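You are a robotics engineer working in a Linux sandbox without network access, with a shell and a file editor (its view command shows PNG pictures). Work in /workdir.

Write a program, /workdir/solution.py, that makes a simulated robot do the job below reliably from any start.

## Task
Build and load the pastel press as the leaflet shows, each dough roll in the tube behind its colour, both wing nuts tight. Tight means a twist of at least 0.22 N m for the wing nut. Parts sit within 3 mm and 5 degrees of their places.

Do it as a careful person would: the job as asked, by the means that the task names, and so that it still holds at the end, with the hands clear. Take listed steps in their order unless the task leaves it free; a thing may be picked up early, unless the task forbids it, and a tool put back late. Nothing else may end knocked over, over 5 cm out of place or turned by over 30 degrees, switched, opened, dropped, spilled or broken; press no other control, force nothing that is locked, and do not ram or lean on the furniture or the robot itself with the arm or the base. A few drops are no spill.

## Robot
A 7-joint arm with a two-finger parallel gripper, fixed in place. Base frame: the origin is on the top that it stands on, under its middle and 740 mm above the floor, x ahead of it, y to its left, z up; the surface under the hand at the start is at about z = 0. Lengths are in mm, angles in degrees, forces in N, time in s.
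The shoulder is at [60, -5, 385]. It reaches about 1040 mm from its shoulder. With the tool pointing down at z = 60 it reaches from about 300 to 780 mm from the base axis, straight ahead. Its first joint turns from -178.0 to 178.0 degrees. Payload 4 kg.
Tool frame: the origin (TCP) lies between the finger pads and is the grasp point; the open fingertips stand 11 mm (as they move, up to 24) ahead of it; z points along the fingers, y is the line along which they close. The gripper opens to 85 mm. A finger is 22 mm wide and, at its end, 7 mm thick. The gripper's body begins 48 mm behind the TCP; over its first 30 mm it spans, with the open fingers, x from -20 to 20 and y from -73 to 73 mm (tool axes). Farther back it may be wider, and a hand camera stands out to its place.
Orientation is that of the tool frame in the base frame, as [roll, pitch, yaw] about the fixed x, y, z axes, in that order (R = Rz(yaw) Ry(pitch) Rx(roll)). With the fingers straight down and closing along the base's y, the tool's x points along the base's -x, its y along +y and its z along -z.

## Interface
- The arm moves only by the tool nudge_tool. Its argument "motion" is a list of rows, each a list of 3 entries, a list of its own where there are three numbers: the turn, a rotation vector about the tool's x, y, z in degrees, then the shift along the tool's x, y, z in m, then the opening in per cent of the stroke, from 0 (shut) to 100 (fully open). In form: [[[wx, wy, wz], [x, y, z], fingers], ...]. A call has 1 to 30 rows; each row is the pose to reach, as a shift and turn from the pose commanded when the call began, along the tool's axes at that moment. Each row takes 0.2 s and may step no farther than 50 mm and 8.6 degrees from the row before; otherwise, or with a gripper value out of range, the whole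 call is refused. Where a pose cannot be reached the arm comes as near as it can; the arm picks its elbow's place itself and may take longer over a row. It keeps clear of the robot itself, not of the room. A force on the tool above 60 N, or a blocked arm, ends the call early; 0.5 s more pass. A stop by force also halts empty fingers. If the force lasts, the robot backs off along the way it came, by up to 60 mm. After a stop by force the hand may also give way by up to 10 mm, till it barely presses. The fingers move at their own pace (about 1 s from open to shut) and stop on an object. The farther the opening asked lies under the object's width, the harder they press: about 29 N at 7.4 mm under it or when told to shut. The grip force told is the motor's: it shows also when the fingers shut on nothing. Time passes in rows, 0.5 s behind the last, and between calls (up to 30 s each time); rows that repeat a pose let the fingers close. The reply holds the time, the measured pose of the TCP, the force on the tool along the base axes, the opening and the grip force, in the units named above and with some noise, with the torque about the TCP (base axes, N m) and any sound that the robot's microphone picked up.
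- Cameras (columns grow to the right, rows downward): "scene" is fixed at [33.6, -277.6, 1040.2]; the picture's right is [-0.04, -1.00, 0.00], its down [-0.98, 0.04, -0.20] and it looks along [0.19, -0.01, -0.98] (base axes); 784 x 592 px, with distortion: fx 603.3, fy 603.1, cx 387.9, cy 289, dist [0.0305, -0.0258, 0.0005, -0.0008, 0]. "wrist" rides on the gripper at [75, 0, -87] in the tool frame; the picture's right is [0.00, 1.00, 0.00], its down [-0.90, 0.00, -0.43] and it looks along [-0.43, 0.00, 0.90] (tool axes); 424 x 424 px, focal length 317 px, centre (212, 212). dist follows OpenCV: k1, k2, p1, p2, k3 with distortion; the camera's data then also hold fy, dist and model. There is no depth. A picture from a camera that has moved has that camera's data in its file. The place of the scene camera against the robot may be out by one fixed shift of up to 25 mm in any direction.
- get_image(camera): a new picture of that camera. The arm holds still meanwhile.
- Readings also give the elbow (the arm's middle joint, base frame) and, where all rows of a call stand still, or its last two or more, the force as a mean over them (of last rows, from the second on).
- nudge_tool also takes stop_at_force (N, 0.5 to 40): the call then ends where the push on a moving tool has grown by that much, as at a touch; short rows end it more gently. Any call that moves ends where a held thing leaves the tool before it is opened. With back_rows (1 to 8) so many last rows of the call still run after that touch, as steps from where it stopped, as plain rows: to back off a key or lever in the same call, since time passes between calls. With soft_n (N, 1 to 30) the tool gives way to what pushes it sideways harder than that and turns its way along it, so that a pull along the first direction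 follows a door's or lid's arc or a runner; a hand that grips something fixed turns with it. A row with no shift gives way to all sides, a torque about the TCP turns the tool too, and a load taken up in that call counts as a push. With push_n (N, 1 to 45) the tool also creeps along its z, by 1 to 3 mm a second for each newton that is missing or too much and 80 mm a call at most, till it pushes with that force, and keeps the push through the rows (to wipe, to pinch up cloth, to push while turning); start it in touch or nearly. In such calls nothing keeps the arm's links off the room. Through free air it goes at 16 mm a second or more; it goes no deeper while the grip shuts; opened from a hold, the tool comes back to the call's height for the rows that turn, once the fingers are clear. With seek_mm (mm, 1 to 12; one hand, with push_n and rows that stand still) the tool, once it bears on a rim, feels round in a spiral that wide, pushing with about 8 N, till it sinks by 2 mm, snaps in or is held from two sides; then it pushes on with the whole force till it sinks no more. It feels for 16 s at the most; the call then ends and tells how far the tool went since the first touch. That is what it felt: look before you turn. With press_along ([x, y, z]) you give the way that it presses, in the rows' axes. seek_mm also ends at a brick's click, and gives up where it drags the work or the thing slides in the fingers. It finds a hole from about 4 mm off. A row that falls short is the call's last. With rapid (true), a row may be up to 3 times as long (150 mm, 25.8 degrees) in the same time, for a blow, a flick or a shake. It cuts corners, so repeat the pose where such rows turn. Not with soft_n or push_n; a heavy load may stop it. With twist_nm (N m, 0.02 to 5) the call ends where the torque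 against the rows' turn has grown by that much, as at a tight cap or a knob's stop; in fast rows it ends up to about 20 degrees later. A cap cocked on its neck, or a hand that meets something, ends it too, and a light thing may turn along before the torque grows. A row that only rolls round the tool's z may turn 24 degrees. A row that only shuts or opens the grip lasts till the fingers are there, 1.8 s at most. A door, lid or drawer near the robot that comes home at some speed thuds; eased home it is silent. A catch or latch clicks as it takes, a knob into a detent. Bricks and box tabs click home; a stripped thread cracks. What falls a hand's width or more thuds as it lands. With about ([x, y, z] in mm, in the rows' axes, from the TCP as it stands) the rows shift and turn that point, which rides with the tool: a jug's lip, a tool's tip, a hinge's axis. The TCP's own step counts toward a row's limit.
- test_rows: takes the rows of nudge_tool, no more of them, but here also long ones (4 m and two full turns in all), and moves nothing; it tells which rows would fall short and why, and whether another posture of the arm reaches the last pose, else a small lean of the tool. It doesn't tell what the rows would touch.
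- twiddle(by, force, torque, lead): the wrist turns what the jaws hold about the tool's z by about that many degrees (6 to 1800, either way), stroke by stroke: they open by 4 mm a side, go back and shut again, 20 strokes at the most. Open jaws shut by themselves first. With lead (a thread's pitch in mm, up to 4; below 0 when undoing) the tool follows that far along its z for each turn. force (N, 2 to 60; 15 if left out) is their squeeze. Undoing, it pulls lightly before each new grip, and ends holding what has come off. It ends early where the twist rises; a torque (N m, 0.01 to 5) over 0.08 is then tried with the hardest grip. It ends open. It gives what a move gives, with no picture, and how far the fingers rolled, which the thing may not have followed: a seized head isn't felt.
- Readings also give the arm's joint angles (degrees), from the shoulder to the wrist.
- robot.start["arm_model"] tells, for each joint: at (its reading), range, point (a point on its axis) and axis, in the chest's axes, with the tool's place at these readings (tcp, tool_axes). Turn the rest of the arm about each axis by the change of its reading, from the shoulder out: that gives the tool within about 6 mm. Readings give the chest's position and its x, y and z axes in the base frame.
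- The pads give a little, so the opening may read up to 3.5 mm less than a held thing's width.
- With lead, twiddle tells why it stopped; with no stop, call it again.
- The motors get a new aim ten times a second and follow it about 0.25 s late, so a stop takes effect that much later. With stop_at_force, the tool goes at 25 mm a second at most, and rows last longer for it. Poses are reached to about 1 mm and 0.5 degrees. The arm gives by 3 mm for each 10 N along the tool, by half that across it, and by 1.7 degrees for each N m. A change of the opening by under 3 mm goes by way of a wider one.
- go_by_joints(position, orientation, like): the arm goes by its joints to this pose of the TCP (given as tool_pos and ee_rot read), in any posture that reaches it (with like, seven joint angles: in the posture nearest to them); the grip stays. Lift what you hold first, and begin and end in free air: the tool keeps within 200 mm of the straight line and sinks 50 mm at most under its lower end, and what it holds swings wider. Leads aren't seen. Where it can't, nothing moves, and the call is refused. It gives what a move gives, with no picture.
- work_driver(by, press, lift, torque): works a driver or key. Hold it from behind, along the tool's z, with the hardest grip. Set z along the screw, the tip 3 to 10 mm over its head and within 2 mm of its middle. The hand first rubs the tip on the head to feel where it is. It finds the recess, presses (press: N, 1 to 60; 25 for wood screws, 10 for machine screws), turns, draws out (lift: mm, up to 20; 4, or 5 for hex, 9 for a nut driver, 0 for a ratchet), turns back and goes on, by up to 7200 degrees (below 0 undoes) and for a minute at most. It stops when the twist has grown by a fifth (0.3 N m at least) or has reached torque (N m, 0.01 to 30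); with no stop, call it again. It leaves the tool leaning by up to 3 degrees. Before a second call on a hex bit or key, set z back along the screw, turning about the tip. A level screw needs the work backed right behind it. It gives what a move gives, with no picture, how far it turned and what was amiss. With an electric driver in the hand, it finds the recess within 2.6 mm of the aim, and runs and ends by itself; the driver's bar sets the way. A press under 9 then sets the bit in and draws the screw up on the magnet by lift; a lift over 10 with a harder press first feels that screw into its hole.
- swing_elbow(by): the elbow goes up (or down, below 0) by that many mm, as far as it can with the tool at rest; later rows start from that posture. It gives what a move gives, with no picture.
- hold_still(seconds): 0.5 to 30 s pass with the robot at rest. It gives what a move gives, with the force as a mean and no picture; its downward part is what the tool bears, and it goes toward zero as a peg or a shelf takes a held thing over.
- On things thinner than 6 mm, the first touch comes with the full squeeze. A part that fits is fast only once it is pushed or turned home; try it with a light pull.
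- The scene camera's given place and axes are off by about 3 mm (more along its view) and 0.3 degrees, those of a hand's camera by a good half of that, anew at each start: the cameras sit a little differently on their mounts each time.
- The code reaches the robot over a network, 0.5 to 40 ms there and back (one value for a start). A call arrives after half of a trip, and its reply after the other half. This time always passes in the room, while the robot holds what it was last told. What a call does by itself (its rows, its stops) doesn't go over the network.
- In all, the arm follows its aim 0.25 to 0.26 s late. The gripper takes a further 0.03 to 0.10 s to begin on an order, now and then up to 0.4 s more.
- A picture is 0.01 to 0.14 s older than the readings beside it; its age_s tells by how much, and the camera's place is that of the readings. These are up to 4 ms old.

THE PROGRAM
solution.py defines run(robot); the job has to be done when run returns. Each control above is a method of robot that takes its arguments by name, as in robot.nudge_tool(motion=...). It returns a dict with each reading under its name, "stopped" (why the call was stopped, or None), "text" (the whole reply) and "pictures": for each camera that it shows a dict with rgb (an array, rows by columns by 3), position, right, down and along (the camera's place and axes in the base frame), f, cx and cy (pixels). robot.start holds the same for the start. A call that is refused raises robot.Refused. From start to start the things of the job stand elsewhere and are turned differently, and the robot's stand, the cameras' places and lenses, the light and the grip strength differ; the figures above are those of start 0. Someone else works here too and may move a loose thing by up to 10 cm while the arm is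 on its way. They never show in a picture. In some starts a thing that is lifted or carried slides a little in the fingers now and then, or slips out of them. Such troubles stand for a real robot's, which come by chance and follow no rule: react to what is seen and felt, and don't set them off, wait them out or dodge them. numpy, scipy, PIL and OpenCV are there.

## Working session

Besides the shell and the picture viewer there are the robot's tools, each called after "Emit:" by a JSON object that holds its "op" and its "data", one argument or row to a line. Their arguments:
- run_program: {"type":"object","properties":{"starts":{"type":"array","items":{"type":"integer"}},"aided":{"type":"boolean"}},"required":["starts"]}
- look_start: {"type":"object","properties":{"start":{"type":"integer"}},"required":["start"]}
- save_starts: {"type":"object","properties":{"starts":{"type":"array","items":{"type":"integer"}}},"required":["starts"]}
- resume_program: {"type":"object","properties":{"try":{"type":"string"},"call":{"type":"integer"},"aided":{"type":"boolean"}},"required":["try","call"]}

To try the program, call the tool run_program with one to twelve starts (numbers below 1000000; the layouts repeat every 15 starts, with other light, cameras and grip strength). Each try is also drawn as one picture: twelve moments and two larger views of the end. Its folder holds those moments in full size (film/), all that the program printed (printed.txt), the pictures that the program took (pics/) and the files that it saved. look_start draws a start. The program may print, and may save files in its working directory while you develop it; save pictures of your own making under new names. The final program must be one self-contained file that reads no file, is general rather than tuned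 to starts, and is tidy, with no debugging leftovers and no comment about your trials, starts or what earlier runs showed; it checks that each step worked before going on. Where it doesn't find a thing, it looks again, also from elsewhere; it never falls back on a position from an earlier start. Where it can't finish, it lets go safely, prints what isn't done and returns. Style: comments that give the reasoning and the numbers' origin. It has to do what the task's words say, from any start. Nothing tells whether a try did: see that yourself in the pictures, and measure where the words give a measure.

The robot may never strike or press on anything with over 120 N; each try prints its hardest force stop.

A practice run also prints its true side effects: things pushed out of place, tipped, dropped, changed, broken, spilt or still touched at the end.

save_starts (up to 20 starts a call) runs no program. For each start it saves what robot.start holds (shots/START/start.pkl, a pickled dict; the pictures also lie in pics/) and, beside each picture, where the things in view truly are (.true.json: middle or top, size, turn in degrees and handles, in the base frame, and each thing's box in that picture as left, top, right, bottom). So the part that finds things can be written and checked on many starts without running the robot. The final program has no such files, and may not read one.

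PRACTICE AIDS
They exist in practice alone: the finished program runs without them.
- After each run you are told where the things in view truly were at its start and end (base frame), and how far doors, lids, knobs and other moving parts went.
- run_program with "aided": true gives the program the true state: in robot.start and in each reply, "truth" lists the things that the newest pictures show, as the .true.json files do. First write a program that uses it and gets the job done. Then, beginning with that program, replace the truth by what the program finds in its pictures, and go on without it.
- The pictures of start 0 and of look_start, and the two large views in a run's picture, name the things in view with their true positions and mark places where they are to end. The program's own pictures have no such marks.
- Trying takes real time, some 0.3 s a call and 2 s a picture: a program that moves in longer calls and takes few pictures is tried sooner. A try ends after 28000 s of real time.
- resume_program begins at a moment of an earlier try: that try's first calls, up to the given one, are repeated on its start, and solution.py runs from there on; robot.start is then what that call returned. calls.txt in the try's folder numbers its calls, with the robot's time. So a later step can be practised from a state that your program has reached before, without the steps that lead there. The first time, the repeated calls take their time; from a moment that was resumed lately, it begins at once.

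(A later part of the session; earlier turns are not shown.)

```bash
cd /workdir && cat src/30_vision.py src/40_kinematics.py
```

```text
# ---------------------------------------------------------------------------
# Seeing: a part's edges are projected into the pictures and its pose is moved
# till they lie on the edges found there.
# ---------------------------------------------------------------------------

# Ranges of the three tone values for each colour, once the camera's cast is taken out.
TONES = {
    "green": ((3.2, 5.6), (-0.26, -0.11), (-0.2, 0.03)),      # the table, and the press base
    "board": ((3.8, 5.6), (0.04, 0.15), (-0.3, -0.12)),
    "rack": ((3.8, 5.6), (0.16, 0.26), (-0.42, -0.24)),
    "walnut": ((3.4, 5.1), (0.17, 0.32), (-0.2, -0.06)),
    "white": ((4.85, 5.6), (-0.03, 0.04), (-0.07, 0.03)),
    "steel": ((4.35, 5.6), (-0.06, 0.04), (-0.06, 0.08)),
    "black": ((2.0, 4.45), (-0.06, 0.05), (-0.05, 0.1)),
    "brass": ((2.8, 5.4), (0.08, 0.7), (-2.5, -0.6)),
    "yellow": ((3.6, 5.4), (0.15, 0.38), (-1.2, -0.62)),
    "blue": ((3.0, 5.2), (-0.4, -0.05), (0.5, 1.2)),
    "brown": ((3.2, 5.0), (0.45, 0.8), (-0.4, -0.12)),
}
TONE_BLUR = np.array([0.12, 0.03, 0.04], np.float32)
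TABLE_TONE = np.array([0, -0.17, -0.10])
DOUGH = ("yellow", "blue", "brown", "white")


class Camera:
    """A pinhole camera at a pose, with the solids of the hand in front of it."""

    def __init__(self, T, focal, centre, size, hand=()):
        self.T, self.focal, self.centre, self.size, self.hand = T, focal, centre, size, list(hand)

    @property
    def eye(self):
        return self.T[:3, 3]

    def project(self, points):
        p = (points - self.eye) @ self.T[:3, :3]
        return p[..., :2] / np.maximum(p[..., 2:], 1.0) * self.focal + self.centre

    def ray(self, pixels):
        p = (np.asarray(pixels, float) - self.centre) / self.focal
        return np.concatenate([p, np.ones_like(p[..., :1])], -1) @ self.T[:3, :3].T

    def on_level(self, pixels, z):
        d = self.ray(pixels)
        return self.eye + d * (z - self.eye[2]) / np.minimum(d[..., 2:], -1e-3)

    def inside(self, pixels, border=3):
        return ((pixels > border) & (pixels < self.size - 1 - border)).all(-1)

    def sees(self, points, others=()):
        """Which points are in the picture and hidden neither by the hand nor by other solids."""
        seen = self.inside(self.project(points))
        if not seen.any():
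            return seen
        # Only solids that reach into the cone from the eye round the points can hide any.
        rays = unit(points[seen] - self.eye)
        middle = unit(rays.mean(0))
        cone = np.arccos(min((rays @ middle).min(), 1))
        for solids, grow in ((self.hand, 1.5), (others, -0.4)):
            for solid in solids:
                to = solid.T[:3, 3] - self.eye
                far = np.sqrt(to @ to)
                if far < solid.radius + 3 or np.arccos(to @ middle / far * 0.999999) < cone + np.arcsin((solid.radius + 3) / far):
                    seen[seen] = solid.crossing(points[seen], self.eye, grow) == 0
        return seen


class View(Camera):
    """A picture, freed of distortion, with its camera."""

    def __init__(self, picture):
        u, _, vt = np.linalg.svd(np.c_[picture["right"], picture["down"], picture["along"]])
        self.given = pose(picture["position"], u @ vt)
        rgb = picture["rgb"]
        focal = np.array([picture["f"], picture.get("fy", picture["f"])])
        centre = np.array([picture["cx"], picture["cy"]]) - 0.5    # counted from a pixel's middle
        super().__init__(self.given, focal, centre, np.array(rgb.shape[1::-1]))
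        if "dist" in picture:
            K = np.array([[focal[0], 0, centre[0]], [0, focal[1], centre[1]], [0, 0, 1]])
            rgb = cv2.undistort(rgb, K, np.array(picture["dist"], float))
        self.rgb = rgb.astype(np.float32)
        self.smooth = cv2.GaussianBlur(self.rgb, (0, 0), 0.6)
        # Tone: the log of the brightness, and the logs of red and of blue over green.
        log = np.log(self.smooth + 8)
        self.tone = np.dstack([log.mean(2), log[..., 0] - log[..., 1], log[..., 2] - log[..., 1]])
        self.likenesses = {}

    @property
    def tool(self):
        """The tool's pose when a picture of the hand camera was taken."""
        return self.given @ inverse(MOUNT)

    def likeness(self, colours):
        """For each pixel, 0 to 1: how much it looks like one of these colours."""
        if colours not in self.likenesses:
            maps = []
            for low, high in (np.array(TONES[colour], np.float32).T for colour in colours):
                beyond = np.maximum(np.maximum(low - self.tone, self.tone - high), 0) / TONE_BLUR
                maps.append(np.exp(-0.5 * np.square(beyond).sum(2)))
            self.likenesses[colours] = np.max(maps, 0)
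        return self.likenesses[colours]

    def cover(self, solids):
        """The pixels that these solids cover."""
        mask = np.zeros(self.size[::-1], np.uint8)
        for solid in solids:
            points = solid.outline()
            points = points[(points - self.eye) @ self.T[:3, 2] > 10]
            if len(points) > 2:
                corners = np.round(self.project(points) * 8).astype(np.int32)
                cv2.fillConvexPoly(mask, cv2.convexHull(corners), 1, shift=3)
        return mask

    def sample(self, pixels, image=None):
        """The image's values at an array of pixel places."""
        image = self.smooth if image is None else image
        flat = pixels.reshape(-1, 2).astype(np.float32)
        # remap takes maps with sides under 32768 only, so the list is folded.
        folded = np.pad(flat, ((0, -len(flat) % 512 + 512), (0, 0))).reshape(-1, 512, 2)
        values = cv2.remap(image, folded, None, cv2.INTER_LINEAR, borderMode=cv2.BORDER_REPLICATE)
        return values.reshape(-1, *image.shape[2:])[:len(flat)].reshape(pixels.shape[:-1] + image.shape[2:])

    def contour(self, model, T, others=()):
        """The visible edge points of a part, with their pixels and normals in the picture."""
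        points, tangents = model.contour(apply(inverse(T), self.eye))
        points, tangents = apply(T, points), tangents @ T[:3, :3].T
        seen = self.sees(points, [s.moved(T) for s in model.solids] + list(others))
        points, tangents = points[seen], tangents[seen]
        pixels = self.project(points)
        along = self.project(points + 0.1 * tangents) - pixels
        # An edge seen nearly end-on is crowded into few pixels and has no direction.
        scale = 0.1 * self.focal[0] / np.linalg.norm(points - self.eye, axis=1)
        keep = np.linalg.norm(along, axis=1) > 0.3 * scale
        along = unit(along[keep])
        return points[keep], pixels[keep], np.c_[-along[:, 1], along[:, 0]]

    def find_edges(self, pixels, normals, reach):
        """Offset in pixels along each normal to the nearest clear edge, and its weight (0 to 1)."""
        steps = np.arange(-np.ceil(reach) - 1.5, np.ceil(reach) + 1.6, 0.5)
        sideways = normals[:, ::-1] * (1, -1)
        grid = pixels[:, None] + steps[:, None] * normals[:, None]
        left, mid, right = (self.sample(grid + s * sideways[:, None]) for s in (-1, 0, 1))
        profile = (left + mid + right) / 3
        across = np.linalg.norm(profile[:, 2:] - profile[:, :-2], axis=2)
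        lengthwise = np.linalg.norm(right - left, axis=2)[:, 1:-1] / 2
        # A step counts against the local brightness, as edges in shade are fainter.
        floor = 2.0 + 0.025 * profile[:, 1:-1].mean(2)
        before, here, after = across[:, :-2], across[:, 1:-1], across[:, 2:]
        steps, floor, lengthwise = steps[2:-2], floor[:, 1:-1], lengthwise[:, 1:-1]
        clear = (here >= before) & (here > after) & (here > floor) & (lengthwise < 0.6 * here)
        strength = clear * here / (here + 2 * floor)
        best = np.argmax(strength * np.exp(-0.5 * (steps / (0.8 * reach)) ** 2), axis=1)
        i = np.arange(len(best)), best
        bend = np.minimum(before[i] - 2 * here[i] + after[i], -1e-6)
        return steps[best] + np.clip(0.25 * (before[i] - after[i]) / bend, -0.25, 0.25), strength[i]

    def slopes(self, points, normals):
        """How many pixels each point moves along its normal per mm along the base axes."""
        p = (points - self.eye) @ self.T[:3, :3]
        n = normals * self.focal / p[:, 2:]
        return np.c_[n, -(n * p[:, :2]).sum(1) / p[:, 2]] @ self.T[:3, :3].T


def colour_cast(views):
    """The tint that the camera and the light add, judged by the table: the greenest large area."""
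    tones = np.vstack([view.tone[::4, ::4].reshape(-1, 3) for view in views])
    tones = tones[(tones[:, 0] > 3.6) & (np.abs(tones[:, 2] - TABLE_TONE[2]) < 0.35)]
    table = np.percentile(tones[:, 1], 12)
    for _ in range(3):
        near = tones[np.abs(tones[:, 1] - table) < 0.05]
        table = np.median(near[:, 1])
    return ((np.median(near, 0) - TABLE_TONE) * (0, 1, 1)).astype(np.float32)


def edge_equations(view, model, T, others, reach, pivot):
    """Rows that tie a small shift and turn of the part about the pivot to the edges' offsets."""
    points, pixels, normals = view.contour(model, T, others)
    offsets, weights = view.find_edges(pixels, normals, reach)
    slopes = view.slopes(points, normals)
    return np.c_[slopes, np.radians(np.cross(points - pivot, slopes))], offsets, weights


def robust_solve(A, b, weights, stiffness, pull, scale):
    """Least squares with a prior, in which rows far off by the scale count little."""
    x = np.zeros(A.shape[1])
    for _ in range(4):
        # Edge points scatter by about 0.3 pixel and neighbours err alike: 0.6 pixel each.
        w = weights / (1 + ((b - A @ x) / scale) ** 2) ** 2 / 0.6 ** 2
        H = (A * w[:, None]).T @ A + stiffness
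        x = np.linalg.solve(H, A.T @ (w * b) + pull)
    return x, H


def moved_about(T, pivot, step):
    return pose(pivot + step[:3]) @ turn(step[3:]) @ pose(-pivot) @ T


def support(views, model, T, others=()):
    """The share of the part's visible edge points that lie on an edge, and their number."""
    hits = []
    for view in views:
        _, pixels, normals = view.contour(model, T, others)
        offsets, weights = view.find_edges(pixels, normals, 1.0)
        hits.append(np.minimum(weights / 0.5, 1) * np.exp(-0.5 * (offsets / 0.9) ** 2))
    hits = np.concatenate(hits)
    return hits.sum() / (len(hits) + 5), len(hits)


def fit(views, model, T, spread, others=(), reaches=(5, 3, 2, 1.5, 1.5), axes=np.eye(3), pivot=None):
    """The part's pose that best fits the views.

    spread holds how far the pose may be from T: mm along and degrees about the given axes.
    """
    pivot = apply(T, model.middle) if pivot is None else pivot
    frame = np.kron(np.eye(2), axes)
    stiffness = frame @ np.diag(1 / np.square(np.array(spread, float))) @ frame.T
    total = np.zeros(6)
    for reach in reaches:
        now = moved_about(T, pivot, total)
        rows = [edge_equations(v, model, now, others, reach, pivot + total[:3]) for v in views]
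        A, b, w = (np.concatenate(part) for part in zip(*rows))
        total += robust_solve(A, b, w, stiffness, -stiffness @ total, 0.6 * reach)[0]
    return moved_about(T, pivot, total)


def fit_tall(views, model, T, spread, others):
    """The best fit of the press and its support, begun from several tilts.

    A degree of tilt moves the studs' ends by 2.4 mm, which takes them out of the edges' reach.
    """
    tilts = [(0, 0)] + [(1.4 * math.cos(a), 1.4 * math.sin(a)) for a in np.arange(6) * math.pi / 3]
    foot = apply(T, PLATE_TOP * Z)
    fits = [fit(views, model, moved_about(T, foot, np.r_[0, 0, 0, tilt, 0]), spread, others) for tilt in tilts]
    return max(((T, support(views, model, T, others)[0]) for T in fits), key=lambda entry: entry[1])


def calibrate(views, things, spreads):
    """The hand camera's true pose against its given one, from parts seen from several sides.

    The parts' poses and the camera's are fitted together; views and things are updated.
    """
    # The mount is off by about 2 mm and 0.2 degrees.
    spread = np.concatenate([[2.5, 2.5, 2.5, 0.3, 0.3, 0.3]] + list(spreads))
    stiffness = np.diag(1 / np.square(spread))
    starts, pivots = [t.T for t in things], [t.middle for t in things]
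    total = np.zeros(len(spread))
    for reach in (5, 4, 3, 2, 1.5, 1.5, 1.5):
        rows = []
        for view in views:
            for i, thing in enumerate(things):
                others = [s for t in things if t is not thing for s in t.solids()]
                J, b, w = edge_equations(view, thing.model, thing.T, others, reach, thing.middle)
                A = np.zeros((len(b), len(total)))
                A[:, 6 * i + 6:6 * i + 12] = J
                # Moving the camera shows like moving the part the other way.
                about_eye = J[:, 3:] + np.radians(np.cross(thing.middle - view.eye, J[:, :3]))
                A[:, :6] = -np.c_[J[:, :3] @ view.T[:3, :3], about_eye @ view.T[:3, :3]]
                rows.append((A, b, w))
        A, b, w = (np.concatenate(part) for part in zip(*rows))
        total += robust_solve(A, b, w, stiffness, -stiffness @ total, 0.6 * reach)[0]
        correction = pose(total[:3]) @ turn(total[3:6])
        for view in views:
            view.T = view.given @ correction
        for i, thing in enumerate(things):
            thing.T = moved_about(starts[i], pivots[i], total[6 * i + 6:6 * i + 12])
    return correction


# ---------------------------------------------------------------------------
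# The arm's geometry, for judging poses and ways before they are tried.
# ---------------------------------------------------------------------------

class Kinematics:
    """The arm with its elbow straight up (third joint at 0), which has a closed-form solution."""

    def __init__(self, model, chest):
        self.range = np.array(model["range"], float)
        points, axes = np.array(model["point"]) + chest, unit(np.array(model["axis"]))
        tool = pose(np.array(model["tcp"]) + chest, np.array(model["tool_axes"]).T)
        # Turn every joint back to 0, where the arm stands straight up.
        T, upright = np.eye(4), []
        for point, axis, reading in zip(points, axes, model["at"]):
            upright.append(apply(T, point))
            T = T @ pose(point) @ turn(axis, -reading) @ pose(-point)
        tool = T @ tool
        self.shoulder = np.array([*upright[0][:2], upright[1][2]])
        self.upper_arm = upright[3][2] - upright[1][2]
        self.forearm = upright[5][2] - upright[3][2]
        self.hand = tool[2, 3] - upright[5][2]
        self.sideways = upright[5][1] - upright[0][1]
        self.flange = turn(Z, heading(tool[:3, 0]))

    def joints(self, T):
        """Joint angles for a tool pose, or None where the arm is too short or too long for it."""
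        shape = self.shape(T)
        if shape is None:
            return None
        bearing, pitch, elbow, ahead, aside, twist = shape
        fifth, sixth = self.wrist(ahead, aside)
        return np.array([bearing, pitch, 0, elbow, fifth, sixth, twist - fifth])

    @staticmethod
    def wrist(ahead, aside):
        """The fifth and sixth joints for a bend of the wrist."""
        way, bend = heading((ahead, aside)), math.hypot(ahead, aside)
        if abs(way) > 115:
            way, bend = way - math.copysign(180, way), -bend
        # A slight bend to the side is made by swinging the elbow, not by whirling the fifth joint.
        return way * min(abs(bend) / 20, 1), bend

    def shape(self, T):
        """The angles of shoulder and elbow, the wrist's bend ahead and aside, and its twist.

        Unlike the joints, these change smoothly where the wrist is straight.
        """
        x, y, z = (T[:3, 3] - self.hand * T[:3, 2] - self.shoulder).tolist()
        out = math.sqrt(max(x * x + y * y - self.sideways ** 2, 1.0))
        a, b = self.upper_arm, self.forearm
        cosine = (out * out + z * z - a * a - b * b) / (2 * a * b)
        if abs(cosine) >= 1:
            return None
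        elbow = math.acos(cosine)
        pitch = math.atan2(out, z) - math.atan2(b * math.sin(elbow), a + b * cosine)
        bearing = math.atan2(y, x) - math.atan2(self.sideways, out)
        c, s, C, S = math.cos(bearing), math.sin(bearing), math.cos(pitch + elbow), math.sin(pitch + elbow)
        forearm = np.array([[C * c, C * s, -S], [-s, c, 0], [S * c, S * s, C]])
        R = (forearm @ T[:3, :3] @ self.flange[:3, :3].T).tolist()
        sine = math.hypot(R[0][2], R[1][2]) + 1e-9
        scale = heading((R[2][2], sine)) / sine
        ahead, aside = R[0][2] * scale, -R[1][2] * scale
        fifth = self.wrist(ahead, aside)[0]
        last = (heading((R[0][0] + R[1][1], R[0][1] - R[1][0])) - fifth + 180) % 360 - 180
        return [math.degrees(bearing), math.degrees(pitch), math.degrees(elbow), ahead, aside, fifth + last]

    def tool(self, shape):
        bearing, pitch, elbow, ahead, aside, twist = shape
        T = pose(self.shoulder) @ turn(Z, bearing) @ turn(Y, pitch) @ shift(0, self.sideways, self.upper_arm)
        T = T @ turn(Y, elbow) @ shift(0, 0, self.forearm) @ turn((aside, ahead, 0))
        return T @ turn(Z, -twist) @ shift(0, 0, self.hand) @ self.flange

    def slack(self, T):
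        """Degrees left to the nearest joint limit or to a straight elbow; below 0 if none."""
        q = self.joints(T)
        if q is None:
            return -90.0
        # Near full stretch 20 degrees of the elbow are only 11 mm; a folded one gives 5 mm a degree.
        return min(150 - abs(q[0]), q[3] - 20, 3 * (self.range[3, 1] - 2 - q[3]),
                   self.range[5, 1] - 6 - abs(q[5]), self.range[6, 1] - 8 - abs(q[6]))
```

```bash
cd /workdir && cat src/50_arm.py src/55_room.py
```

```text
# ---------------------------------------------------------------------------
# Moving: poses in the base frame are turned into rows for the robot.
# ---------------------------------------------------------------------------

class Trouble(Exception):
    """A step did not work out; it may be tried again."""


def straight(A, B, step=25.0):
    """Poses from A (left out) to B, that many mm and at most 8 degrees apart."""
    move, rotation = difference(A, B)
    n = int(max(np.linalg.norm(move) / step, np.linalg.norm(rotation) / 8) + 0.999) or 1
    return [A @ pose(move * k / n) @ turn(rotation, k / n) for k in range(1, n + 1)]


class Arm:
    """The robot, with its newest readings."""

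    def __init__(self, robot):
        self.robot = robot
        start = robot.start
        self.kinematics = Kinematics(start["arm_model"], np.array(start["chest position"]))
        self.lens = View(start["pictures"]["wrist"])
        self.correction = np.eye(4)     # of the hand camera's given pose
        self.cast = 0.0                 # of its colours
        # The tool's reading lies a fixed fraction of a mm off the frame of the camera's poses.
        self.offset = self.lens.tool[:3, 3] - start["tool_pos"]
        self.read(start)
        self.asked = min(self.opening, STROKE)
        self.aim = self.T               # where the motors' present order takes a free tool
        self.axes = self.T[:3, :3]      # of that order itself, along which the rows count

    def read(self, reply):
        axes = Rotation.from_euler("xyz", reply["ee_rot"], degrees=True).as_matrix()
        self.T = pose(reply["tool_pos"] + self.offset, axes)
        self.opening = reply["grip_width"]
        self.force = np.array(reply.get("mean force", reply["contact_force"]))
        self.torque = np.array(reply["wrist_torque"])
        self.joints = np.array(reply["joint angles"])
        self.stopped = reply["stopped"]

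    def nudge(self, rows, **options):
        """One call of rows (turn, shift in mm), with the fingers left as they were asked."""
        motion = [[list(map(float, rotation)), [float(v) / 1000 for v in move], 100 * self.asked / STROKE]
                  for rotation, move in rows]
        try:
            self.read(self.robot.nudge_tool(motion=motion, **options))
        except self.robot.Refused as refusal:
            raise Trouble(f"a move was refused: {refusal}") from refusal

    def call(self, poses, **options):
        """One call through the poses. True if the last one was reached."""
        self.nudge([(difference(self.aim, T)[1], (T - self.aim)[:3, 3] @ self.axes) for T in poses], **options)
        return self.arrive(poses[-1], self.axes @ self.aim[:3, :3].T @ poses[-1][:3, :3])

    def arrive(self, goal, axes):
        miss, twist = (np.linalg.norm(v) for v in difference(goal, self.T))
        if self.stopped or miss > 6 or twist > 3:
            self.aim, self.axes = self.T, self.T[:3, :3]
            return False
        # A move ends with a steady error and a fresh one of about 0.3 mm. Taking over a third
        # of each small miss learns the first without chasing the second.
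        self.aim, self.axes = between(goal, self.T, 0.35 if miss < 1.2 else 0.8), axes
        return True

    def yield_to(self, rows, **options):
        """A call in which something holds the tool, so that a miss says nothing about the arm."""
        self.nudge(rows, **options)
        self.aim, self.axes = self.T, self.T[:3, :3]

    def roll(self, degrees, step, **options):
        """Rolls the tool about its z by up to 180 degrees, that many a row; gives how far it came."""
        before, n = self.T, int(abs(degrees) / step + 0.999)
        self.yield_to([(degrees * min(k / n, 1) * Z, 0 * Z) for k in range(1, n + 3)], **options)
        return (difference(before, self.T)[1][2] - degrees / 2 + 180) % 360 - 180 + degrees / 2

    def by_joints(self, T):
        """Goes to T in the posture that the ways are planned with; rows let the elbow drift."""
        angles = Rotation.from_matrix(T[:3, :3]).as_euler("xyz", degrees=True)
        self.read(self.robot.go_by_joints(position=list(T[:3, 3] - self.offset), orientation=list(angles),
                                          like=list(self.kinematics.joints(T))))
        return self.arrive(T, T[:3, :3])

    def follow(self, poses, **options):
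        """Goes through any number of poses and comes to rest; False if stopped on the way."""
        while poses:
            # Taking over a miss must not make the first row too long, and a turn vector ends at 180.
            poses = straight(self.aim, poses[0], 48) + poses[1:]
            n = 1
            while n < min(len(poses), 28) and np.linalg.norm(difference(self.aim, poses[n])[1]) < 165:
                n += 1
            # The last row is held, so that the arm is at rest when the readings are taken.
            if not self.call(poses[:n] + [poses[n - 1]] * 2, **options):
                return False
            poses = poses[n:]
        return True

    def line(self, T, step=25.0, **options):
        return self.follow(straight(self.aim, T, step), **options)

    def set_fingers(self, opening):
        opens, self.asked = opening > self.opening, float(np.clip(opening, 0, STROKE))
        self.nudge([(0 * Z, 0 * Z)] * 2)
        if opens:
            self.aim = pose(self.T[:3, 3], self.aim[:3, :3])     # the tool is free now

    def picture(self, camera="wrist"):
        view = View(self.robot.get_image(camera=camera)["pictures"][camera])
        if camera == "wrist":
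            view.T = view.given @ self.correction
            view.tone -= self.cast
            view.hand = hand_in_view(view.tool, self.opening)
        return view


# ---------------------------------------------------------------------------
# The room: what stands where, whether the hand fits, and ways from pose to pose.
# ---------------------------------------------------------------------------

SAFE_LEVEL = BOARD_TOP + STUD_TOP + 25    # over the studs, wherever the press may have been put

# The robot's own stand: plate, pedestal, pole with its flange, and the arm's column.
STAND = [box((-95, 122), (-133, 217), (67, 101)), cylinder(113, (0, 67)),
         cylinder(45, (100, 1500), -58, 170), cylinder(50, (100, 440), 60, 0)]
TABLE = box((-3000, 3000), (-3000, 3000), (-100, 0))
# In the board's frame. Till they are seen, leaflets are taken to lean back from 50 mm behind it all along.
WALL = box((-1500, 1500), (345, 500), (0, 1500))
LEAFLETS = box((-1500, 1500), (0, 340), (-250, 0)).moved(shift(0, 165, 0) @ turn(X, 53))


def clustered(points, spare):
    """The points and their spare room in bunches of 12 neighbours, with a ball round each bunch."""
    bunches, pending = [], [np.arange(len(points))]
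    while pending:
        members = pending.pop()
        if len(members) <= 12:
            bunches.append(np.resize(members, 12))
        else:
            order = members[np.argsort(points[members, np.ptp(points[members], axis=0).argmax()])]
            pending += np.split(order, [12 * -(-len(order) // 24)])
    points, spare = points[bunches], spare[bunches]
    middles = points.mean(1)
    return points, spare, middles, (np.linalg.norm(points - middles[:, None], axis=2) + spare).max(1)


@lru_cache(maxsize=None)
def hand_bunches(opening):
    fingers = np.vstack([s.surface(4.5) for s in finger_solids(opening)])
    body = np.vstack([s.surface(10.0 if s.half[2] < 50 else 25.0) for s in body_solids(opening)])
    # The body's measures are less sure than the fingers', and its points lie farther apart: 4 mm spare.
    return clustered(np.vstack([fingers, body]), np.r_[np.zeros(len(fingers)), np.full(len(body), 4.0)])


@lru_cache(maxsize=None)
def part_bunches(model):
    return clustered(model.surface, np.zeros(len(model.surface)))


class Load:
    """The hand at one opening and what it holds, as bunches of points in the tool frame."""

    def __init__(self, opening, thing=None, grip=None):
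        self.thing, bunches = thing, hand_bunches(round(opening))
        if thing is not None:
            points, spare, middles, radii = part_bunches(thing.model)
            carried = apply(inverse(grip), points), spare, apply(inverse(grip), middles), radii
            bunches = map(np.concatenate, zip(bunches, carried))
        self.points, self.spare, self.middles, self.radii = bunches

    def lowest(self, T):
        return (self.points.reshape(-1, 3) @ T[2, :3]).min() + T[2, 3]


class Room:
    def __init__(self, kinematics):
        self.kinematics = kinematics
        self.fixed = STAND + [TABLE]
        self.things = []
        self.board = self.rack = self.clutter = None
        self.press = []         # the base, and the parts that have been put on it

    def set_board(self, T):
        self.things = [t for t in self.things if t is not self.board]
        self.board = Thing(BOARD, T)
        self.things.append(self.board)
        self.fixed = STAND + [TABLE, WALL.moved(T), LEAFLETS.moved(T)]

    def add(self, thing):
        self.things.append(thing)
        if thing.model is RACK:
            self.rack = thing
        if thing.model is BASE:
            self.press = [thing]

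    def forget(self, thing):
        self.things = [t for t in self.things if t is not thing]
        self.press = [t for t in self.press if t is not thing]
        if thing is self.rack:
            self.rack = None

    def loose(self):
        return [t for t in self.things if t is not self.board and t not in self.press]

    def set_clutter(self, clutter):
        self.clutter = clutter
        self.fixed[-1] = clutter

    def move_press(self, T):
        motion = T @ inverse(self.press[0].T)
        for thing in self.press:
            thing.T = motion @ thing.T

    def levels(self, points, *but):
        """The height of what lies under each point, be it the table or a flat part."""
        heights = np.zeros(len(points))
        for thing in self.things:
            if thing not in but and thing.model.radius > 40:
                slab = thing.solids()[0]
                x, y, z = (slab.T[:3, i] for i in range(3))
                top = slab.T[:3, 3] + z * np.sign(z[2]) * slab.half[2]
                level = top[2] - (points - top)[:, :2] @ z[:2] / z[2]
                on = np.c_[points[:, :2], level] - top
                over = (np.abs(on @ x) < slab.half[0]) & (np.abs(on @ y) < slab.half[1])
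                heights = np.where(over, np.maximum(heights, level), heights)
        return heights

    def in_rack(self, thing):
        """Whether the thing stands in one of the rack's holes, which go right through."""
        if self.rack is None or abs(thing.T[2, 2]) < 0.9 or thing.model.name not in RACK_ROWS:
            return False
        x, y, _ = np.abs(apply(inverse(self.rack.T), thing.middle))
        return np.hypot(np.abs(x - np.array(RACK_COLUMNS)).min(), min(y, abs(y - RACK_ROWS["tube"]))) < 6

    def rack_top(self, thing):
        return self.rack.solids() if self.in_rack(thing) else []

    def solids(self, *but):
        return [s for t in self.things if t not in but for s in t.solids()]

    def gaps(self, poses, load, but, reach):
        """The room between the load at these poses and each solid that comes within reach of it."""
        poses = np.array(poses)
        axes, places = poses[:, :3, :3].transpose(0, 2, 1), poses[:, None, :3, 3]
        middles = load.middles @ axes + places
        flat = np.ascontiguousarray(middles.reshape(-1, 3).T)
        low, high, radii = flat.min(1), flat.max(1), np.tile(load.radii, len(poses))
        for solid in self.fixed + self.solids(load.thing, *but):
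            middle = solid.T[:3, 3]
            outside = np.maximum(np.maximum(low - middle, middle - high), 0)
            if math.sqrt(outside @ outside) < solid.radius + reach + 30:
                i, k = np.divmod(np.flatnonzero(solid.distance(flat.T) - radii < reach), len(load.radii))
                if len(i):
                    points = load.points[k] @ axes[i] + places[i]
                    yield (solid.distance(points.reshape(-1, 3)) - load.spare[k].ravel()).min()

    def gap(self, T, load, *but):
        """The room round the load, up to 10 mm."""
        return min([10, *self.gaps([T], load, but, 10)])

    def clear(self, poses, load, margin, *but):
        return all(gap >= margin for gap in self.gaps(poses, load, but, margin))

    def free(self, poses, load, margin, *but):
        return all(self.kinematics.slack(T) > 0 for T in poses) and self.clear(poses, load, margin, *but)

    def swing(self, A, B, step):
        """Poses from A to B with the joints turning evenly, which keeps them within their limits."""
        a, b = self.kinematics.shape(A), self.kinematics.shape(B)
        if a is None or b is None:
            return straight(A, B, step)
        fine = [self.kinematics.tool(q) for q in np.linspace(a, b, 12)]
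        longest = max(max(np.linalg.norm(move) / step, np.linalg.norm(rotation) / 7.5)
                      for move, rotation in map(difference, fine, fine[1:]))
        return [self.kinematics.tool(q) for q in np.linspace(a, b, int(11 * longest) + 2)[1:]]

    def way_up(self, T, load, level=SAFE_LEVEL):
        """Corners of a way from T to where the load is over that level, or None."""
        rise = level - load.lowest(T)
        if rise <= 0:
            return [T]
        margin = min(self.gap(T, load), 8) - 1
        outward = heading(T[:3, 3] - self.kinematics.shoulder)
        # Straight up; else slanting, as close to the shoulder or far from it; else out from under
        # something first.
        for level_first, aside in ((0, 0), (0, 50), (0, 110), (1, 40), (1, 90), (1, 150)):
            for bearing in (0, 180, 45, -45, 90, -90, 135, -135)[:8 if aside else 1]:
                side = pose(apply(turn(Z, outward + bearing), aside * X))
                corners = [T] + [side @ T] * level_first + [shift(0, 0, rise) @ side @ T]
                if self.free(corners[-1:], load, 10) and all(self.free(straight(A, B, 14), load, margin)
                                                             for A, B in zip(corners, corners[1:])):
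                    return corners
        return None

    def way(self, A, B, load, step):
        """Poses from A to B that keep the load clear of everything, or None."""
        if difference(A, B)[0] @ difference(A, B)[0] < 150 ** 2 or min(load.lowest(A), load.lowest(B)) > SAFE_LEVEL:
            direct = self.swing(A, B, 20)
            if self.clear(direct, load, 12):
                return self.swing(A, B, step)
        for level in SAFE_LEVEL + np.array([0, 60, 120]):
            up, down = self.way_up(A, load, level), self.way_up(B, load, level)
            if up and down and self.clear(self.swing(up[-1], down[-1], 25), load, 8):
                # The arm cuts corners by what it lags, a row or two, so each corner is held.
                poses = [P for C, D in zip(up, up[1:]) for P in straight(C, D, 25) + [D]]
                poses += self.swing(up[-1], down[-1], step) + [down[-1]]
                return poses + [P for C, D in zip(down[::-1], down[-2::-1]) for P in straight(C, D, 25) + [D]]
        return None
```

```bash
cd /workdir && cat src/60_finding.py src/62_clutter.py src/65_hand.py
```

```text
# ---------------------------------------------------------------------------
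# Finding: colours tell where a part may be, and its edges tell whether it is.
# ---------------------------------------------------------------------------

COLOURS = {RACK: ("rack",), BASE: ("green",), SLAB: ("white",), BLOCK: ("walnut",), BAR: ("steel",),
           TUBE: ("brass",), ROLL: DOUGH, RAM: ("black",), NUT: ("steel",)}
WOODS = ("board", "rack", "walnut")
GROUND = WOODS + ("green",)
NUT_TOP = np.vstack([circle(0, 0, NUT_HEIGHT, r, 3)[0] for r in (7, 10)]
                    + [line((12 * side, 0, 20), (22 * side, 0, 22), 1)[0] for side in (-1, 1)])
LABEL = box((-80, 80), (-9.5, 9.5), (-1, 1))    # the strip with the colour chips


def stance(model, rotation):
    """The pose in which the part, turned like that, rests on z = 0 with its middle over the origin."""
    T = rotation @ pose(-model.middle)
    return shift(0, 0, -apply(T, model.surface)[:, 2].min()) @ T


# The ways a part can rest, each with the turn about the vertical after which it looks the same.
# A ram lies on its head's rim and its stem's end, 3.5 mm lower over 26 mm: 7.7 degrees.
STANCES = {model: [(stance(model, np.eye(4)), 0 if model.is_round else 180)] for model in COLOURS}
STANCES[TUBE].append((stance(TUBE, turn(Y, 90)), 180))
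STANCES[ROLL].append((stance(ROLL, turn(Y, 90)), 180))
STANCES[RAM] += [(stance(RAM, turn(Y, 180)), 0), (stance(RAM, turn(Y, 82.3)), 360)]


def colours_of(thing):
    return (thing.colour,) if thing.colour else COLOURS[thing.model]


class Map:
    """A level grid of places, for pooling what several views show."""

    def __init__(self, T, x, y, step):
        self.T, self.step = T, step
        u, v = np.meshgrid(np.arange(*x, step), np.arange(*y, step))
        self.places = apply(T, np.dstack([u, v, 0 * u]))

    def cells(self, points):
        """Row and column of the places nearest to the points."""
        corner = apply(inverse(self.T), self.places[0, 0])
        return np.round((apply(inverse(self.T), points) - corner)[..., 1::-1] / self.step).astype(int)

    def holds(self, point):
        cell = self.cells(point)
        return (cell >= 0).all() and (cell < self.places.shape[:2]).all()

    def pool(self, views, hidden, colours, z):
        """The mean likeness at that height over the views, and where any of them sees it.

        Views agree on a place only if it is in the thing, so this is about its cross-section.
        """
        total, count = np.zeros((2,) + self.places.shape[:2], np.float32)
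        for view, mask in zip(views, hidden):
            pixels = view.project(self.places + z * Z)
            seen = view.inside(pixels) & (view.sample(pixels, mask) == 0)
            total += seen * view.sample(pixels, view.likeness(colours))
            count += seen
        return total / np.maximum(count, 1), count > 0

    def match(self, layers, yaws, count):
        """The best places and yaws for a pattern: [(picture, solid, weight in it, weight round it)]."""
        reach = int((max(np.linalg.norm(s.T[:2, 3]) + np.hypot(*s.half[:2]) for _, s, _, _ in layers) + 15) / self.step)
        u, v = np.meshgrid(*[np.arange(-reach, reach + 1) * self.step] * 2)
        scores = []
        for yaw in yaws:
            score = 0
            for picture, solid, inside, around in layers:
                grid = apply(turn(Z, -yaw), np.dstack([u, v, 0 * u])) + solid.T[2, 3] * Z
                distance = solid.distance(grid)
                inner, ring = distance < 0, (distance > 3) & (distance < 15)
                kernel = inside * inner / inner.sum() + around * ring / ring.sum()
                score += cv2.filter2D(picture, -1, kernel.astype(np.float32), borderType=cv2.BORDER_CONSTANT)
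            scores.append(score)
        best, turned = np.max(scores, 0), np.argmax(scores, 0)
        peaks = np.argwhere((best == ndimage.maximum_filter(best, int(20 / self.step) | 1)) & (best > 0.15))
        peaks = sorted(map(tuple, peaks), key=lambda i: -best[i])[:count]
        return [flat_pose(*self.places[i][:2], 0, heading(self.T[:3, 0]) + yaws[turned[i]]) for i in peaks]


def find_board(views):
    """The pose of the wooden board on the green table, or None."""
    grid = Map(np.eye(4), (-700, 1100), (-1000, 1000), 8)
    hidden = [view.cover(view.hand + STAND) for view in views]
    wood, green = (grid.pool(views, hidden, colours, BOARD_TOP)[0] for colours in (WOODS, ("green",)))
    found = []
    # The floor is of wood too, but has no green round it. What is hidden counts neither way.
    for T in grid.match([(wood, BOARD.solids[0], 0.7, -1), (green, BOARD.solids[0], -0.3, 0.5)], range(0, 180, 2), 5):
        T = fit(views, BOARD, T, (15, 15, 0.01, 0.01, 0.01, 2), STAND, (12, 8, 5, 3, 2, 1.5))
        inner, outer = (apply(T, BOARD.points * (1 + s / 380, 1 + s / 115, 1)) for s in (-8, 8))
        borders = [v.sample(v.project(inner), v.likeness(WOODS)) * v.sample(v.project(outer), v.likeness(("green",)))
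                   * v.sees(outer) for v in views]
        found.append((np.max(borders, 0).mean(), T))
    share, T = max(found, key=lambda entry: entry[0], default=(0, None))
    if share < 0.4:
        return None
    # Its y is to point away from the robot, to the leaflets.
    return T if apply(inverse(T), (0, 0, 0))[1] < 0 else T @ turn(Z, 180)


def colour_match(views, thing, others):
    """How well the part's colour fills its outline and stays within it, up to 1."""
    fill, spill = [], []
    for view in views:
        own = view.cover(thing.solids())
        if own.any():
            likeness = view.likeness(colours_of(thing))
            pixels = np.argwhere(cv2.erode(own, np.ones((3, 3))))
            pixels = pixels[::len(pixels) // 600 + 1]
            far = view.eye + 2000 * view.ray(pixels[:, ::-1])
            front = np.max([solid.crossing(far, view.eye) for solid in thing.solids()], 0)
            fill.append(likeness[tuple(pixels[view.sees(far + front[:, None] * (view.eye - far), others)].T)])
            ring = cv2.dilate(own, np.ones((13, 13))) > cv2.dilate(own, np.ones((5, 5)))
            spill.append(likeness[ring & (cv2.dilate(view.cover(view.hand + others), np.ones((3, 3))) == 0)])
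    if not fill:
        return 0.0
    fill, spill = (np.concatenate(part).sum() / (sum(map(len, part)) + 10) for part in (fill, spill))
    # The base is the table's colour, and the rack nearly the board's.
    return fill - (0 if thing.model in (BASE, RACK) else spill)


class Finder:
    """Finds parts in views, given what is known of the room."""

    def __init__(self, room):
        self.room = room

    def others(self, thing):
        return STAND + self.room.solids(thing, self.room.board, self.room.rack)

    def facing(self, views, thing):
        """The views that show some of the thing."""
        points = apply(thing.T, thing.model.surface[::7])
        return [v for v in views if v.sees(points, STAND).mean() > 0.25]

    def underside(self, thing):
        """The thing's lowest points, and the levels of what lies under them."""
        points = apply(thing.T, thing.model.surface)
        if thing.model.radius > 40:
            low = points[thing.model.surface[:, 2] < 0.5]
        else:
            low = points[points[:, 2] < points[:, 2].min() + 1.5]
        return low, np.full(len(low), BOARD_TOP) if self.room.in_rack(thing) else self.room.levels(low, thing)

    def rested(self, thing):
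        """The thing's pose set on what lies under it, and how far from that it may be."""
        low, levels = self.underside(thing)
        if thing.model.radius > 40 and (np.ptp(levels) > 1 or thing.model is BASE):
            return thing.T, (6, 6, 3, 4, 4, 6)
        rest = min((rest for rest, _ in STANCES[thing.model]), key=lambda R: abs(R[2, 2] - thing.T[2, 2]))
        along = thing.T @ inverse(rest)
        T = flat_pose(*thing.middle[:2], np.median(levels), heading(along[:3, 0])) @ rest
        # Only a lying part can well bridge two levels.
        bridging = np.ptp(levels) > 1 and abs(T[2, 2]) < 0.5
        return T, (6, 6, 3, 8, 8, 10) if bridging else (6, 6, 0.4, 0.05, 0.05, 10)

    def leanings(self, model, seed):
        """The poses in which a long part may rest there: flat, or tipped over an edge under it."""
        low, levels = self.underside(Thing(model, seed))
        low = np.c_[low[:, :2] - seed[:2, 3], np.ones(len(low))]
        downhill = unit(-(levels - levels.mean()) @ low[:, :2])
        poses = []
        # Its underside is the plane over all these levels that is lowest at its weight, which is
        # tried 8 mm to either side as its place is not sure yet.
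        for weight in (-8 * downhill, 8 * downhill):
            gx, gy, z = optimize.linprog([*weight, 1], -low, -levels, bounds=[(-0.5, 0.5)] * 2 + [(0, 99)]).x
            T = pose((*seed[:2, 3], z)) @ turn(np.degrees(np.arctan([gy, -gx, 0]))) @ pose(axes=seed[:3, :3])
            if not poses or np.abs(T - poses[0]).max() > 0.05:
                poses.append(T)
        return poses

    def refine(self, views, thing, reaches=(5, 3, 2, 1.5, 1.5)):
        """Fits the thing to the views; gives how well it then matches them, up to 1."""
        others = self.others(thing)
        for stage in (reaches[:-2], reaches[-2:]):
            T, spread = self.rested(thing)
            thing.T = fit(views, thing.model, T, spread, others + self.room.rack_top(thing), stage)
        return self.score(views, thing)

    def score(self, views, thing):
        others = self.others(thing)
        edges = support(views, thing.model, thing.T, others + self.room.rack_top(thing))[0]
        return edges * np.sqrt(max(colour_match(views, thing, others), 0))

    def seeds(self, views, model, colours, grid, count):
        """Rough level poses where these colours lie in the model's shape."""
        hidden = [cv2.dilate(v.cover(v.hand + self.others(None)), np.ones((5, 5))) for v in views]
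        if model is BASE:
            label, chips = (grid.pool(views, hidden, c, PLATE_TOP + 5)[0] for c in (DOUGH, DOUGH[:3]))
            labels = grid.match([(label, LABEL, 0.6, -0.6), (chips, LABEL, 1, -1.5)], range(0, 180, 3), count)
            return [T @ turn(Z, flip) @ shift(0, -CHIP_Y, 0) for T in labels for flip in (0, 180)]
        if model is RACK:
            # In warm light its wood is much like the board's, but its row of tubes stands out.
            wood, brass = grid.pool(views, hidden, colours, 18)[0], grid.pool(views, hidden, ("brass",), 40)[0]
            row = box((-89, 89), RACK_ROWS["tube"] + np.array([-11, 11]), (-1, 1))
            return grid.match([(wood, RACK.solids[0], 1, -1), (brass, row, 2, -3)], range(0, 360, 3), count)
        if model.radius > 40:
            picture = grid.pool(views, hidden, colours, model.size[2])[0]
            return grid.match([(picture, model.solids[0], 1, -1)], range(0, 180, 3), count)
        # Whichever way a small part rests on the table, board or rack, one of these heights cuts it.
        # Round it there is table or wood, unlike round the drawings on the leaflets.
        picture = np.max([grid.pool(views, hidden, colours, z)[0] for z in (12, 20, 30)], 0)
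        ground, seen = grid.pool(views, hidden, GROUND, BOARD_TOP)
        disc = cylinder(10, (-1, 1))
        spots = grid.match([(picture, disc, 1, -0.7), (seen - ground, disc, 0, -0.6)], [0], count)
        if self.room.rack and model in (TUBE, ROLL):
            holes = [self.room.rack.T @ shift(x, RACK_ROWS[model.name], -BOARD_TOP) for x in RACK_COLUMNS]
            spots += [T for T in holes if grid.holds(T[:3, 3])]
        return spots

    def centred(self, views, model, colours, seed, rest, period):
        """The pose near the seed at which a small part, resting like that, is fullest of its colour."""
        offsets = np.array([(x, y, 0) for x in range(-14, 15, 2) for y in range(-14, 15, 2)])
        start = self.rested(Thing(model, seed @ rest))[0]
        hand = [cv2.dilate(v.cover(v.hand + self.others(None)), np.ones((3, 3))) for v in views]
        # Its shaded sides may have lost their colour, but they aren't table or wood either.
        maps = [np.where(mask, 0.6, v.likeness(colours) + 1 - v.likeness(GROUND)) for v, mask in zip(views, hand)]
        # A nut's sides mirror what it lies on; only its top looks like steel.
        points = NUT_TOP if model is NUT else model.surface[::len(model.surface) // 90 + 1]
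        best = -1, start
        for yaw in range(0, period or 1, 12):
            T = moved_about(start, seed[:3, 3], np.r_[0, 0, 0, 0, 0, yaw])
            pixels = [v.project(apply(T, points) + offsets[:, None]) for v in views]
            fill = sum(np.where(v.inside(p), v.sample(p, m), 0.6).mean(1) for v, p, m in zip(views, pixels, maps))
            if fill.max() > best[0]:
                best = fill.max(), pose(offsets[fill.argmax()]) @ T
        return best[1]

    def candidates(self, views, model, colour, grid, count):
        """Things of that model and colour as the views show them, with their scores, the best first."""
        colours, found = colours_of(Thing(model, None, colour)), []
        for seed in self.seeds(views, model, colours, grid, count):
            showing = self.facing(views, Thing(model, seed))
            if not showing:
                continue
            if model.radius > 40:
                poses = self.leanings(model, seed)
            else:
                poses = [self.centred(showing, model, colours, seed, *stance) for stance in STANCES[model]]
            things = [Thing(model, T, colour) for T in poses]
            tried = [(self.refine(showing, thing, (7, 5, 3, 2, 1.5, 1.5)), thing) for thing in things]
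            score, thing = max(tried, key=lambda entry: entry[0])
            # A chance likeness seldom falls on one of the rack's holes.
            found.append((score * (1.4 if self.room.in_rack(thing) else 1), thing))
        return sorted(found, key=lambda entry: -entry[0])


class Clutter:
    """What else stands on the table, such as leaflets and cloths: whatever hides its green in all views."""

    radius = 3000.0

    def __init__(self, views, room):
        self.T = room.board.T
        self.grid = Map(self.T, (-840, 840), (-600, 350), 6)
        ground = room.clutter.ground.copy() if room.clutter else np.zeros(self.grid.places.shape[:2], bool)
        for view in views:
            pixels = view.project(self.grid.places)
            known = cv2.dilate(view.cover(STAND + room.solids()), np.ones((7, 7)))
            bare = np.maximum(view.likeness(("green",)), known) * (1 - view.cover(view.hand))
            ground |= view.inside(pixels) & (view.sample(pixels, bare) > 0.5)
        # Green in a leaflet's drawings is no table, and a stain of paint is no obstacle.
        self.ground = ndimage.binary_closing(ndimage.binary_opening(ground, iterations=1), iterations=3)
        y = apply(inverse(self.T), self.grid.places)[..., 1]
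        # Behind the board stand leaflets that lean back at 50 degrees, up to 250 mm; a heap of cloth is 70.
        behind = np.cumsum(~self.ground & (y > 135), 0) > 0
        depth = ndimage.maximum_filter1d(np.cumsum(behind, 0) * self.grid.step, 9, axis=1)
        self.heights = np.maximum(np.minimum(1.35 * depth, 270), 70 * (~self.ground & (y <= 135)))
        above = np.arange(0, 330, self.grid.step) >= self.heights[..., None]
        self.clearance = (ndimage.distance_transform_edt(above) - 0.5) * self.grid.step

    def distance(self, points):
        cells = np.c_[self.grid.cells(points), np.round(points[:, 2] / self.grid.step).astype(int)]
        return self.clearance[tuple(np.clip(cells, 0, np.array(self.clearance.shape) - 1).T)]

    def is_bare(self, points):
        """Whether the table or the board was seen under each point."""
        return self.ground[tuple(np.clip(self.grid.cells(points), 0, np.array(self.ground.shape) - 1).T)]


# ---------------------------------------------------------------------------
# The hand: moving through the room with or without a part.
# ---------------------------------------------------------------------------

class Hand:
    def __init__(self, arm, room):
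        self.arm, self.room = arm, room
        self.held = None        # the thing between the fingers
        self.grip = None        # the tool's pose in that thing's frame
        self.face = None        # where the pads bear on it

    def load(self):
        return Load(self.arm.opening, self.held, self.grip)

    def holding(self):
        """Whether the part still keeps the fingers from closing as far as they were asked to."""
        return (self.held is not None and "left the tool" not in (self.arm.stopped or "")
                and self.arm.opening > self.arm.asked + 0.45 * self.face.squeeze)

    def mind_the_part(self):
        if self.held:
            self.held.T = self.arm.T @ inverse(self.grip)
            if not self.holding():
                raise Trouble(f"the {self.held} slipped out of the fingers")

    def travel(self, T):
        """Goes to a pose in free air, round whatever is known to be in the way."""
        arm = self.arm
        for attempt in range(3):
            if attempt or self.drift() > 25:
                self.straighten()
            way = self.room.way(arm.aim, T, self.load(), 32 if self.held else 45)
            if way is None:
                raise Trouble("there is no free way")
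            arrived = arm.follow(way)
            self.mind_the_part()
            if arrived:
                return
            note('travel short', arm.stopped, arm.joints)  #dev
            if arm.stopped:
                raise Trouble(f"the arm was {arm.stopped}")
        raise Trouble("the arm can't get there")

    def drift(self):
        """How far the arm's posture is from the one that the ways are planned with."""
        planned = self.room.kinematics.joints(self.arm.T)
        return 0 if planned is None else (np.abs(planned - self.arm.joints) * (0, 0, 0.55, 0, 0.55, 0, 1)).max()

    def rise(self, level):
        """Takes the hand and its load up over that level; False if that can't be done."""
        corners = self.room.way_up(self.arm.aim, self.load(), level)
        return corners is not None and all(self.arm.line(T) for T in corners[1:])

    def straighten(self):
        """Takes the planned posture again, high up, since the tool may stray meanwhile."""
        note('straighten', self.arm.joints)  #dev
        if self.rise(SAFE_LEVEL + 50) and self.room.kinematics.slack(self.arm.aim) > 0:
            try:
                self.arm.by_joints(self.arm.aim)
            except self.arm.robot.Refused:
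                pass            # the present posture has to do
        self.mind_the_part()

    def feel(self, T, force, step):
        """Goes straight to T, that many mm a row; False if it met something with that force first."""
        arrived = self.arm.line(T, step, stop_at_force=force)
        self.mind_the_part()
        if not arrived and not self.arm.stopped:
            raise Trouble("the arm can't get there")
        return arrived

    def go(self, T, step=12.0):
        """Goes straight to T, where nothing should be in the way."""
        arrived = self.arm.line(T, step)
        self.mind_the_part()
        if not arrived:
            raise Trouble(f"the arm was {self.arm.stopped}" if self.arm.stopped else "the arm can't get there")

    def let_go(self):
        """Opens the fingers just clear of the part, and draws them back along themselves."""
        self.arm.set_fingers(self.arm.opening + 9)
        self.held = None
        self.go(self.arm.T @ shift(0, 0, -45))

    def camera(self, T):
        """The hand camera as it would stand with the tool at T."""
        lens, hiding = self.arm.lens, hand_in_view(T, self.arm.opening)
        if self.held:
            hiding += [s.moved(T @ inverse(self.grip)) for s in self.held.model.solids]
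        return Camera(T @ MOUNT, lens.focal, lens.centre, lens.size, hiding)

    def picture(self):
        """A picture from the hand camera, in which what the hand holds counts as part of the hand."""
        view = self.arm.picture()
        if self.held:
            self.held.T = view.tool @ inverse(self.grip)
            view.hand = view.hand + self.held.solids()
        return view

    def see_grip(self, view, lifted=True, needed=True):
        """Measures how the part lies in the fingers.

        To the camera, a small part that sits lower looks much like one that sits farther back. So
        its place along the pads is taken before it is lifted, and only how far it slid down after.
        """
        thing, tool = self.held, view.tool
        hand, view.hand = view.hand, hand_in_view(tool, self.arm.opening)
        is_long = thing.model.radius > 40
        # Flat pads let it swing about the line that joins them; one taken askew may turn flat against them.
        askew = 0.2 + abs(angle_between(thing.T[:3, 2], tool[:3, 1]) - 90)
        if lifted:
            spread = (1.5 if is_long else 0.05, 0.2, 0.8, askew, 2 if is_long else 0.1, askew)
            down = unit(tool[2, 1] * tool[:3, 1] - Z)
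            slips = [(slide * down, 0) for slide in np.arange(0, 16, 1.5)]
            slips += [(slide * down, swing) for slide in (0, 3, 6, 9) for swing in (-12, -8, -4, 4, 8, 12)] * int(is_long)
        else:
            spread = (1.0, 0.3, 0.5 if is_long else 0.05, askew, 0.1, 1 if is_long else 0.1)
            slips = [(x * tool[:3, 0], 0) for x in (0, -1.5, 1.5)]
        pads, options = apply(tool, (0, 0, 16)), []
        hiding = [] if lifted else self.room.rack_top(thing)
        for n, (slide, swing) in enumerate(slips):
            T = moved_about(thing.T, pads, np.r_[slide, swing * tool[:3, 1]])
            T = fit([view], thing.model, T, spread, hiding, (4, 2.5, 1.5, 1.5), tool[:3, :3], pads)
            # Most often nothing has slipped, so anything else has to fit clearly better.
            options.append((support([view], thing.model, T, hiding)[0] - 0.07 * (n > 0), T))
        score, T = max(options, key=lambda option: option[0])
        before, thing.T = thing.T, T
        colour = colour_match([view], thing, hiding)
        note('in hand' if lifted else 'gripped', '%.2f %.2f c%.2f'%(options[0][0], score, colour), np.r_[difference(tool @ shift(0, 0, 16), T @ inverse(before) @ tool @ shift(0, 0, 16))], truly(thing))  #dev
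        show('hand', view, [thing])  #dev
        view.hand = hand
        # A nut in the hand's shade mirrors the fingers, so its colour tells nothing.
        if score > 0.3 and (colour > 0.15 or thing.model is NUT):
            self.grip = inverse(T) @ tool
            return
        thing.T = before
        if needed:
            raise Trouble(f"the {thing} doesn't lie right in the fingers")
```

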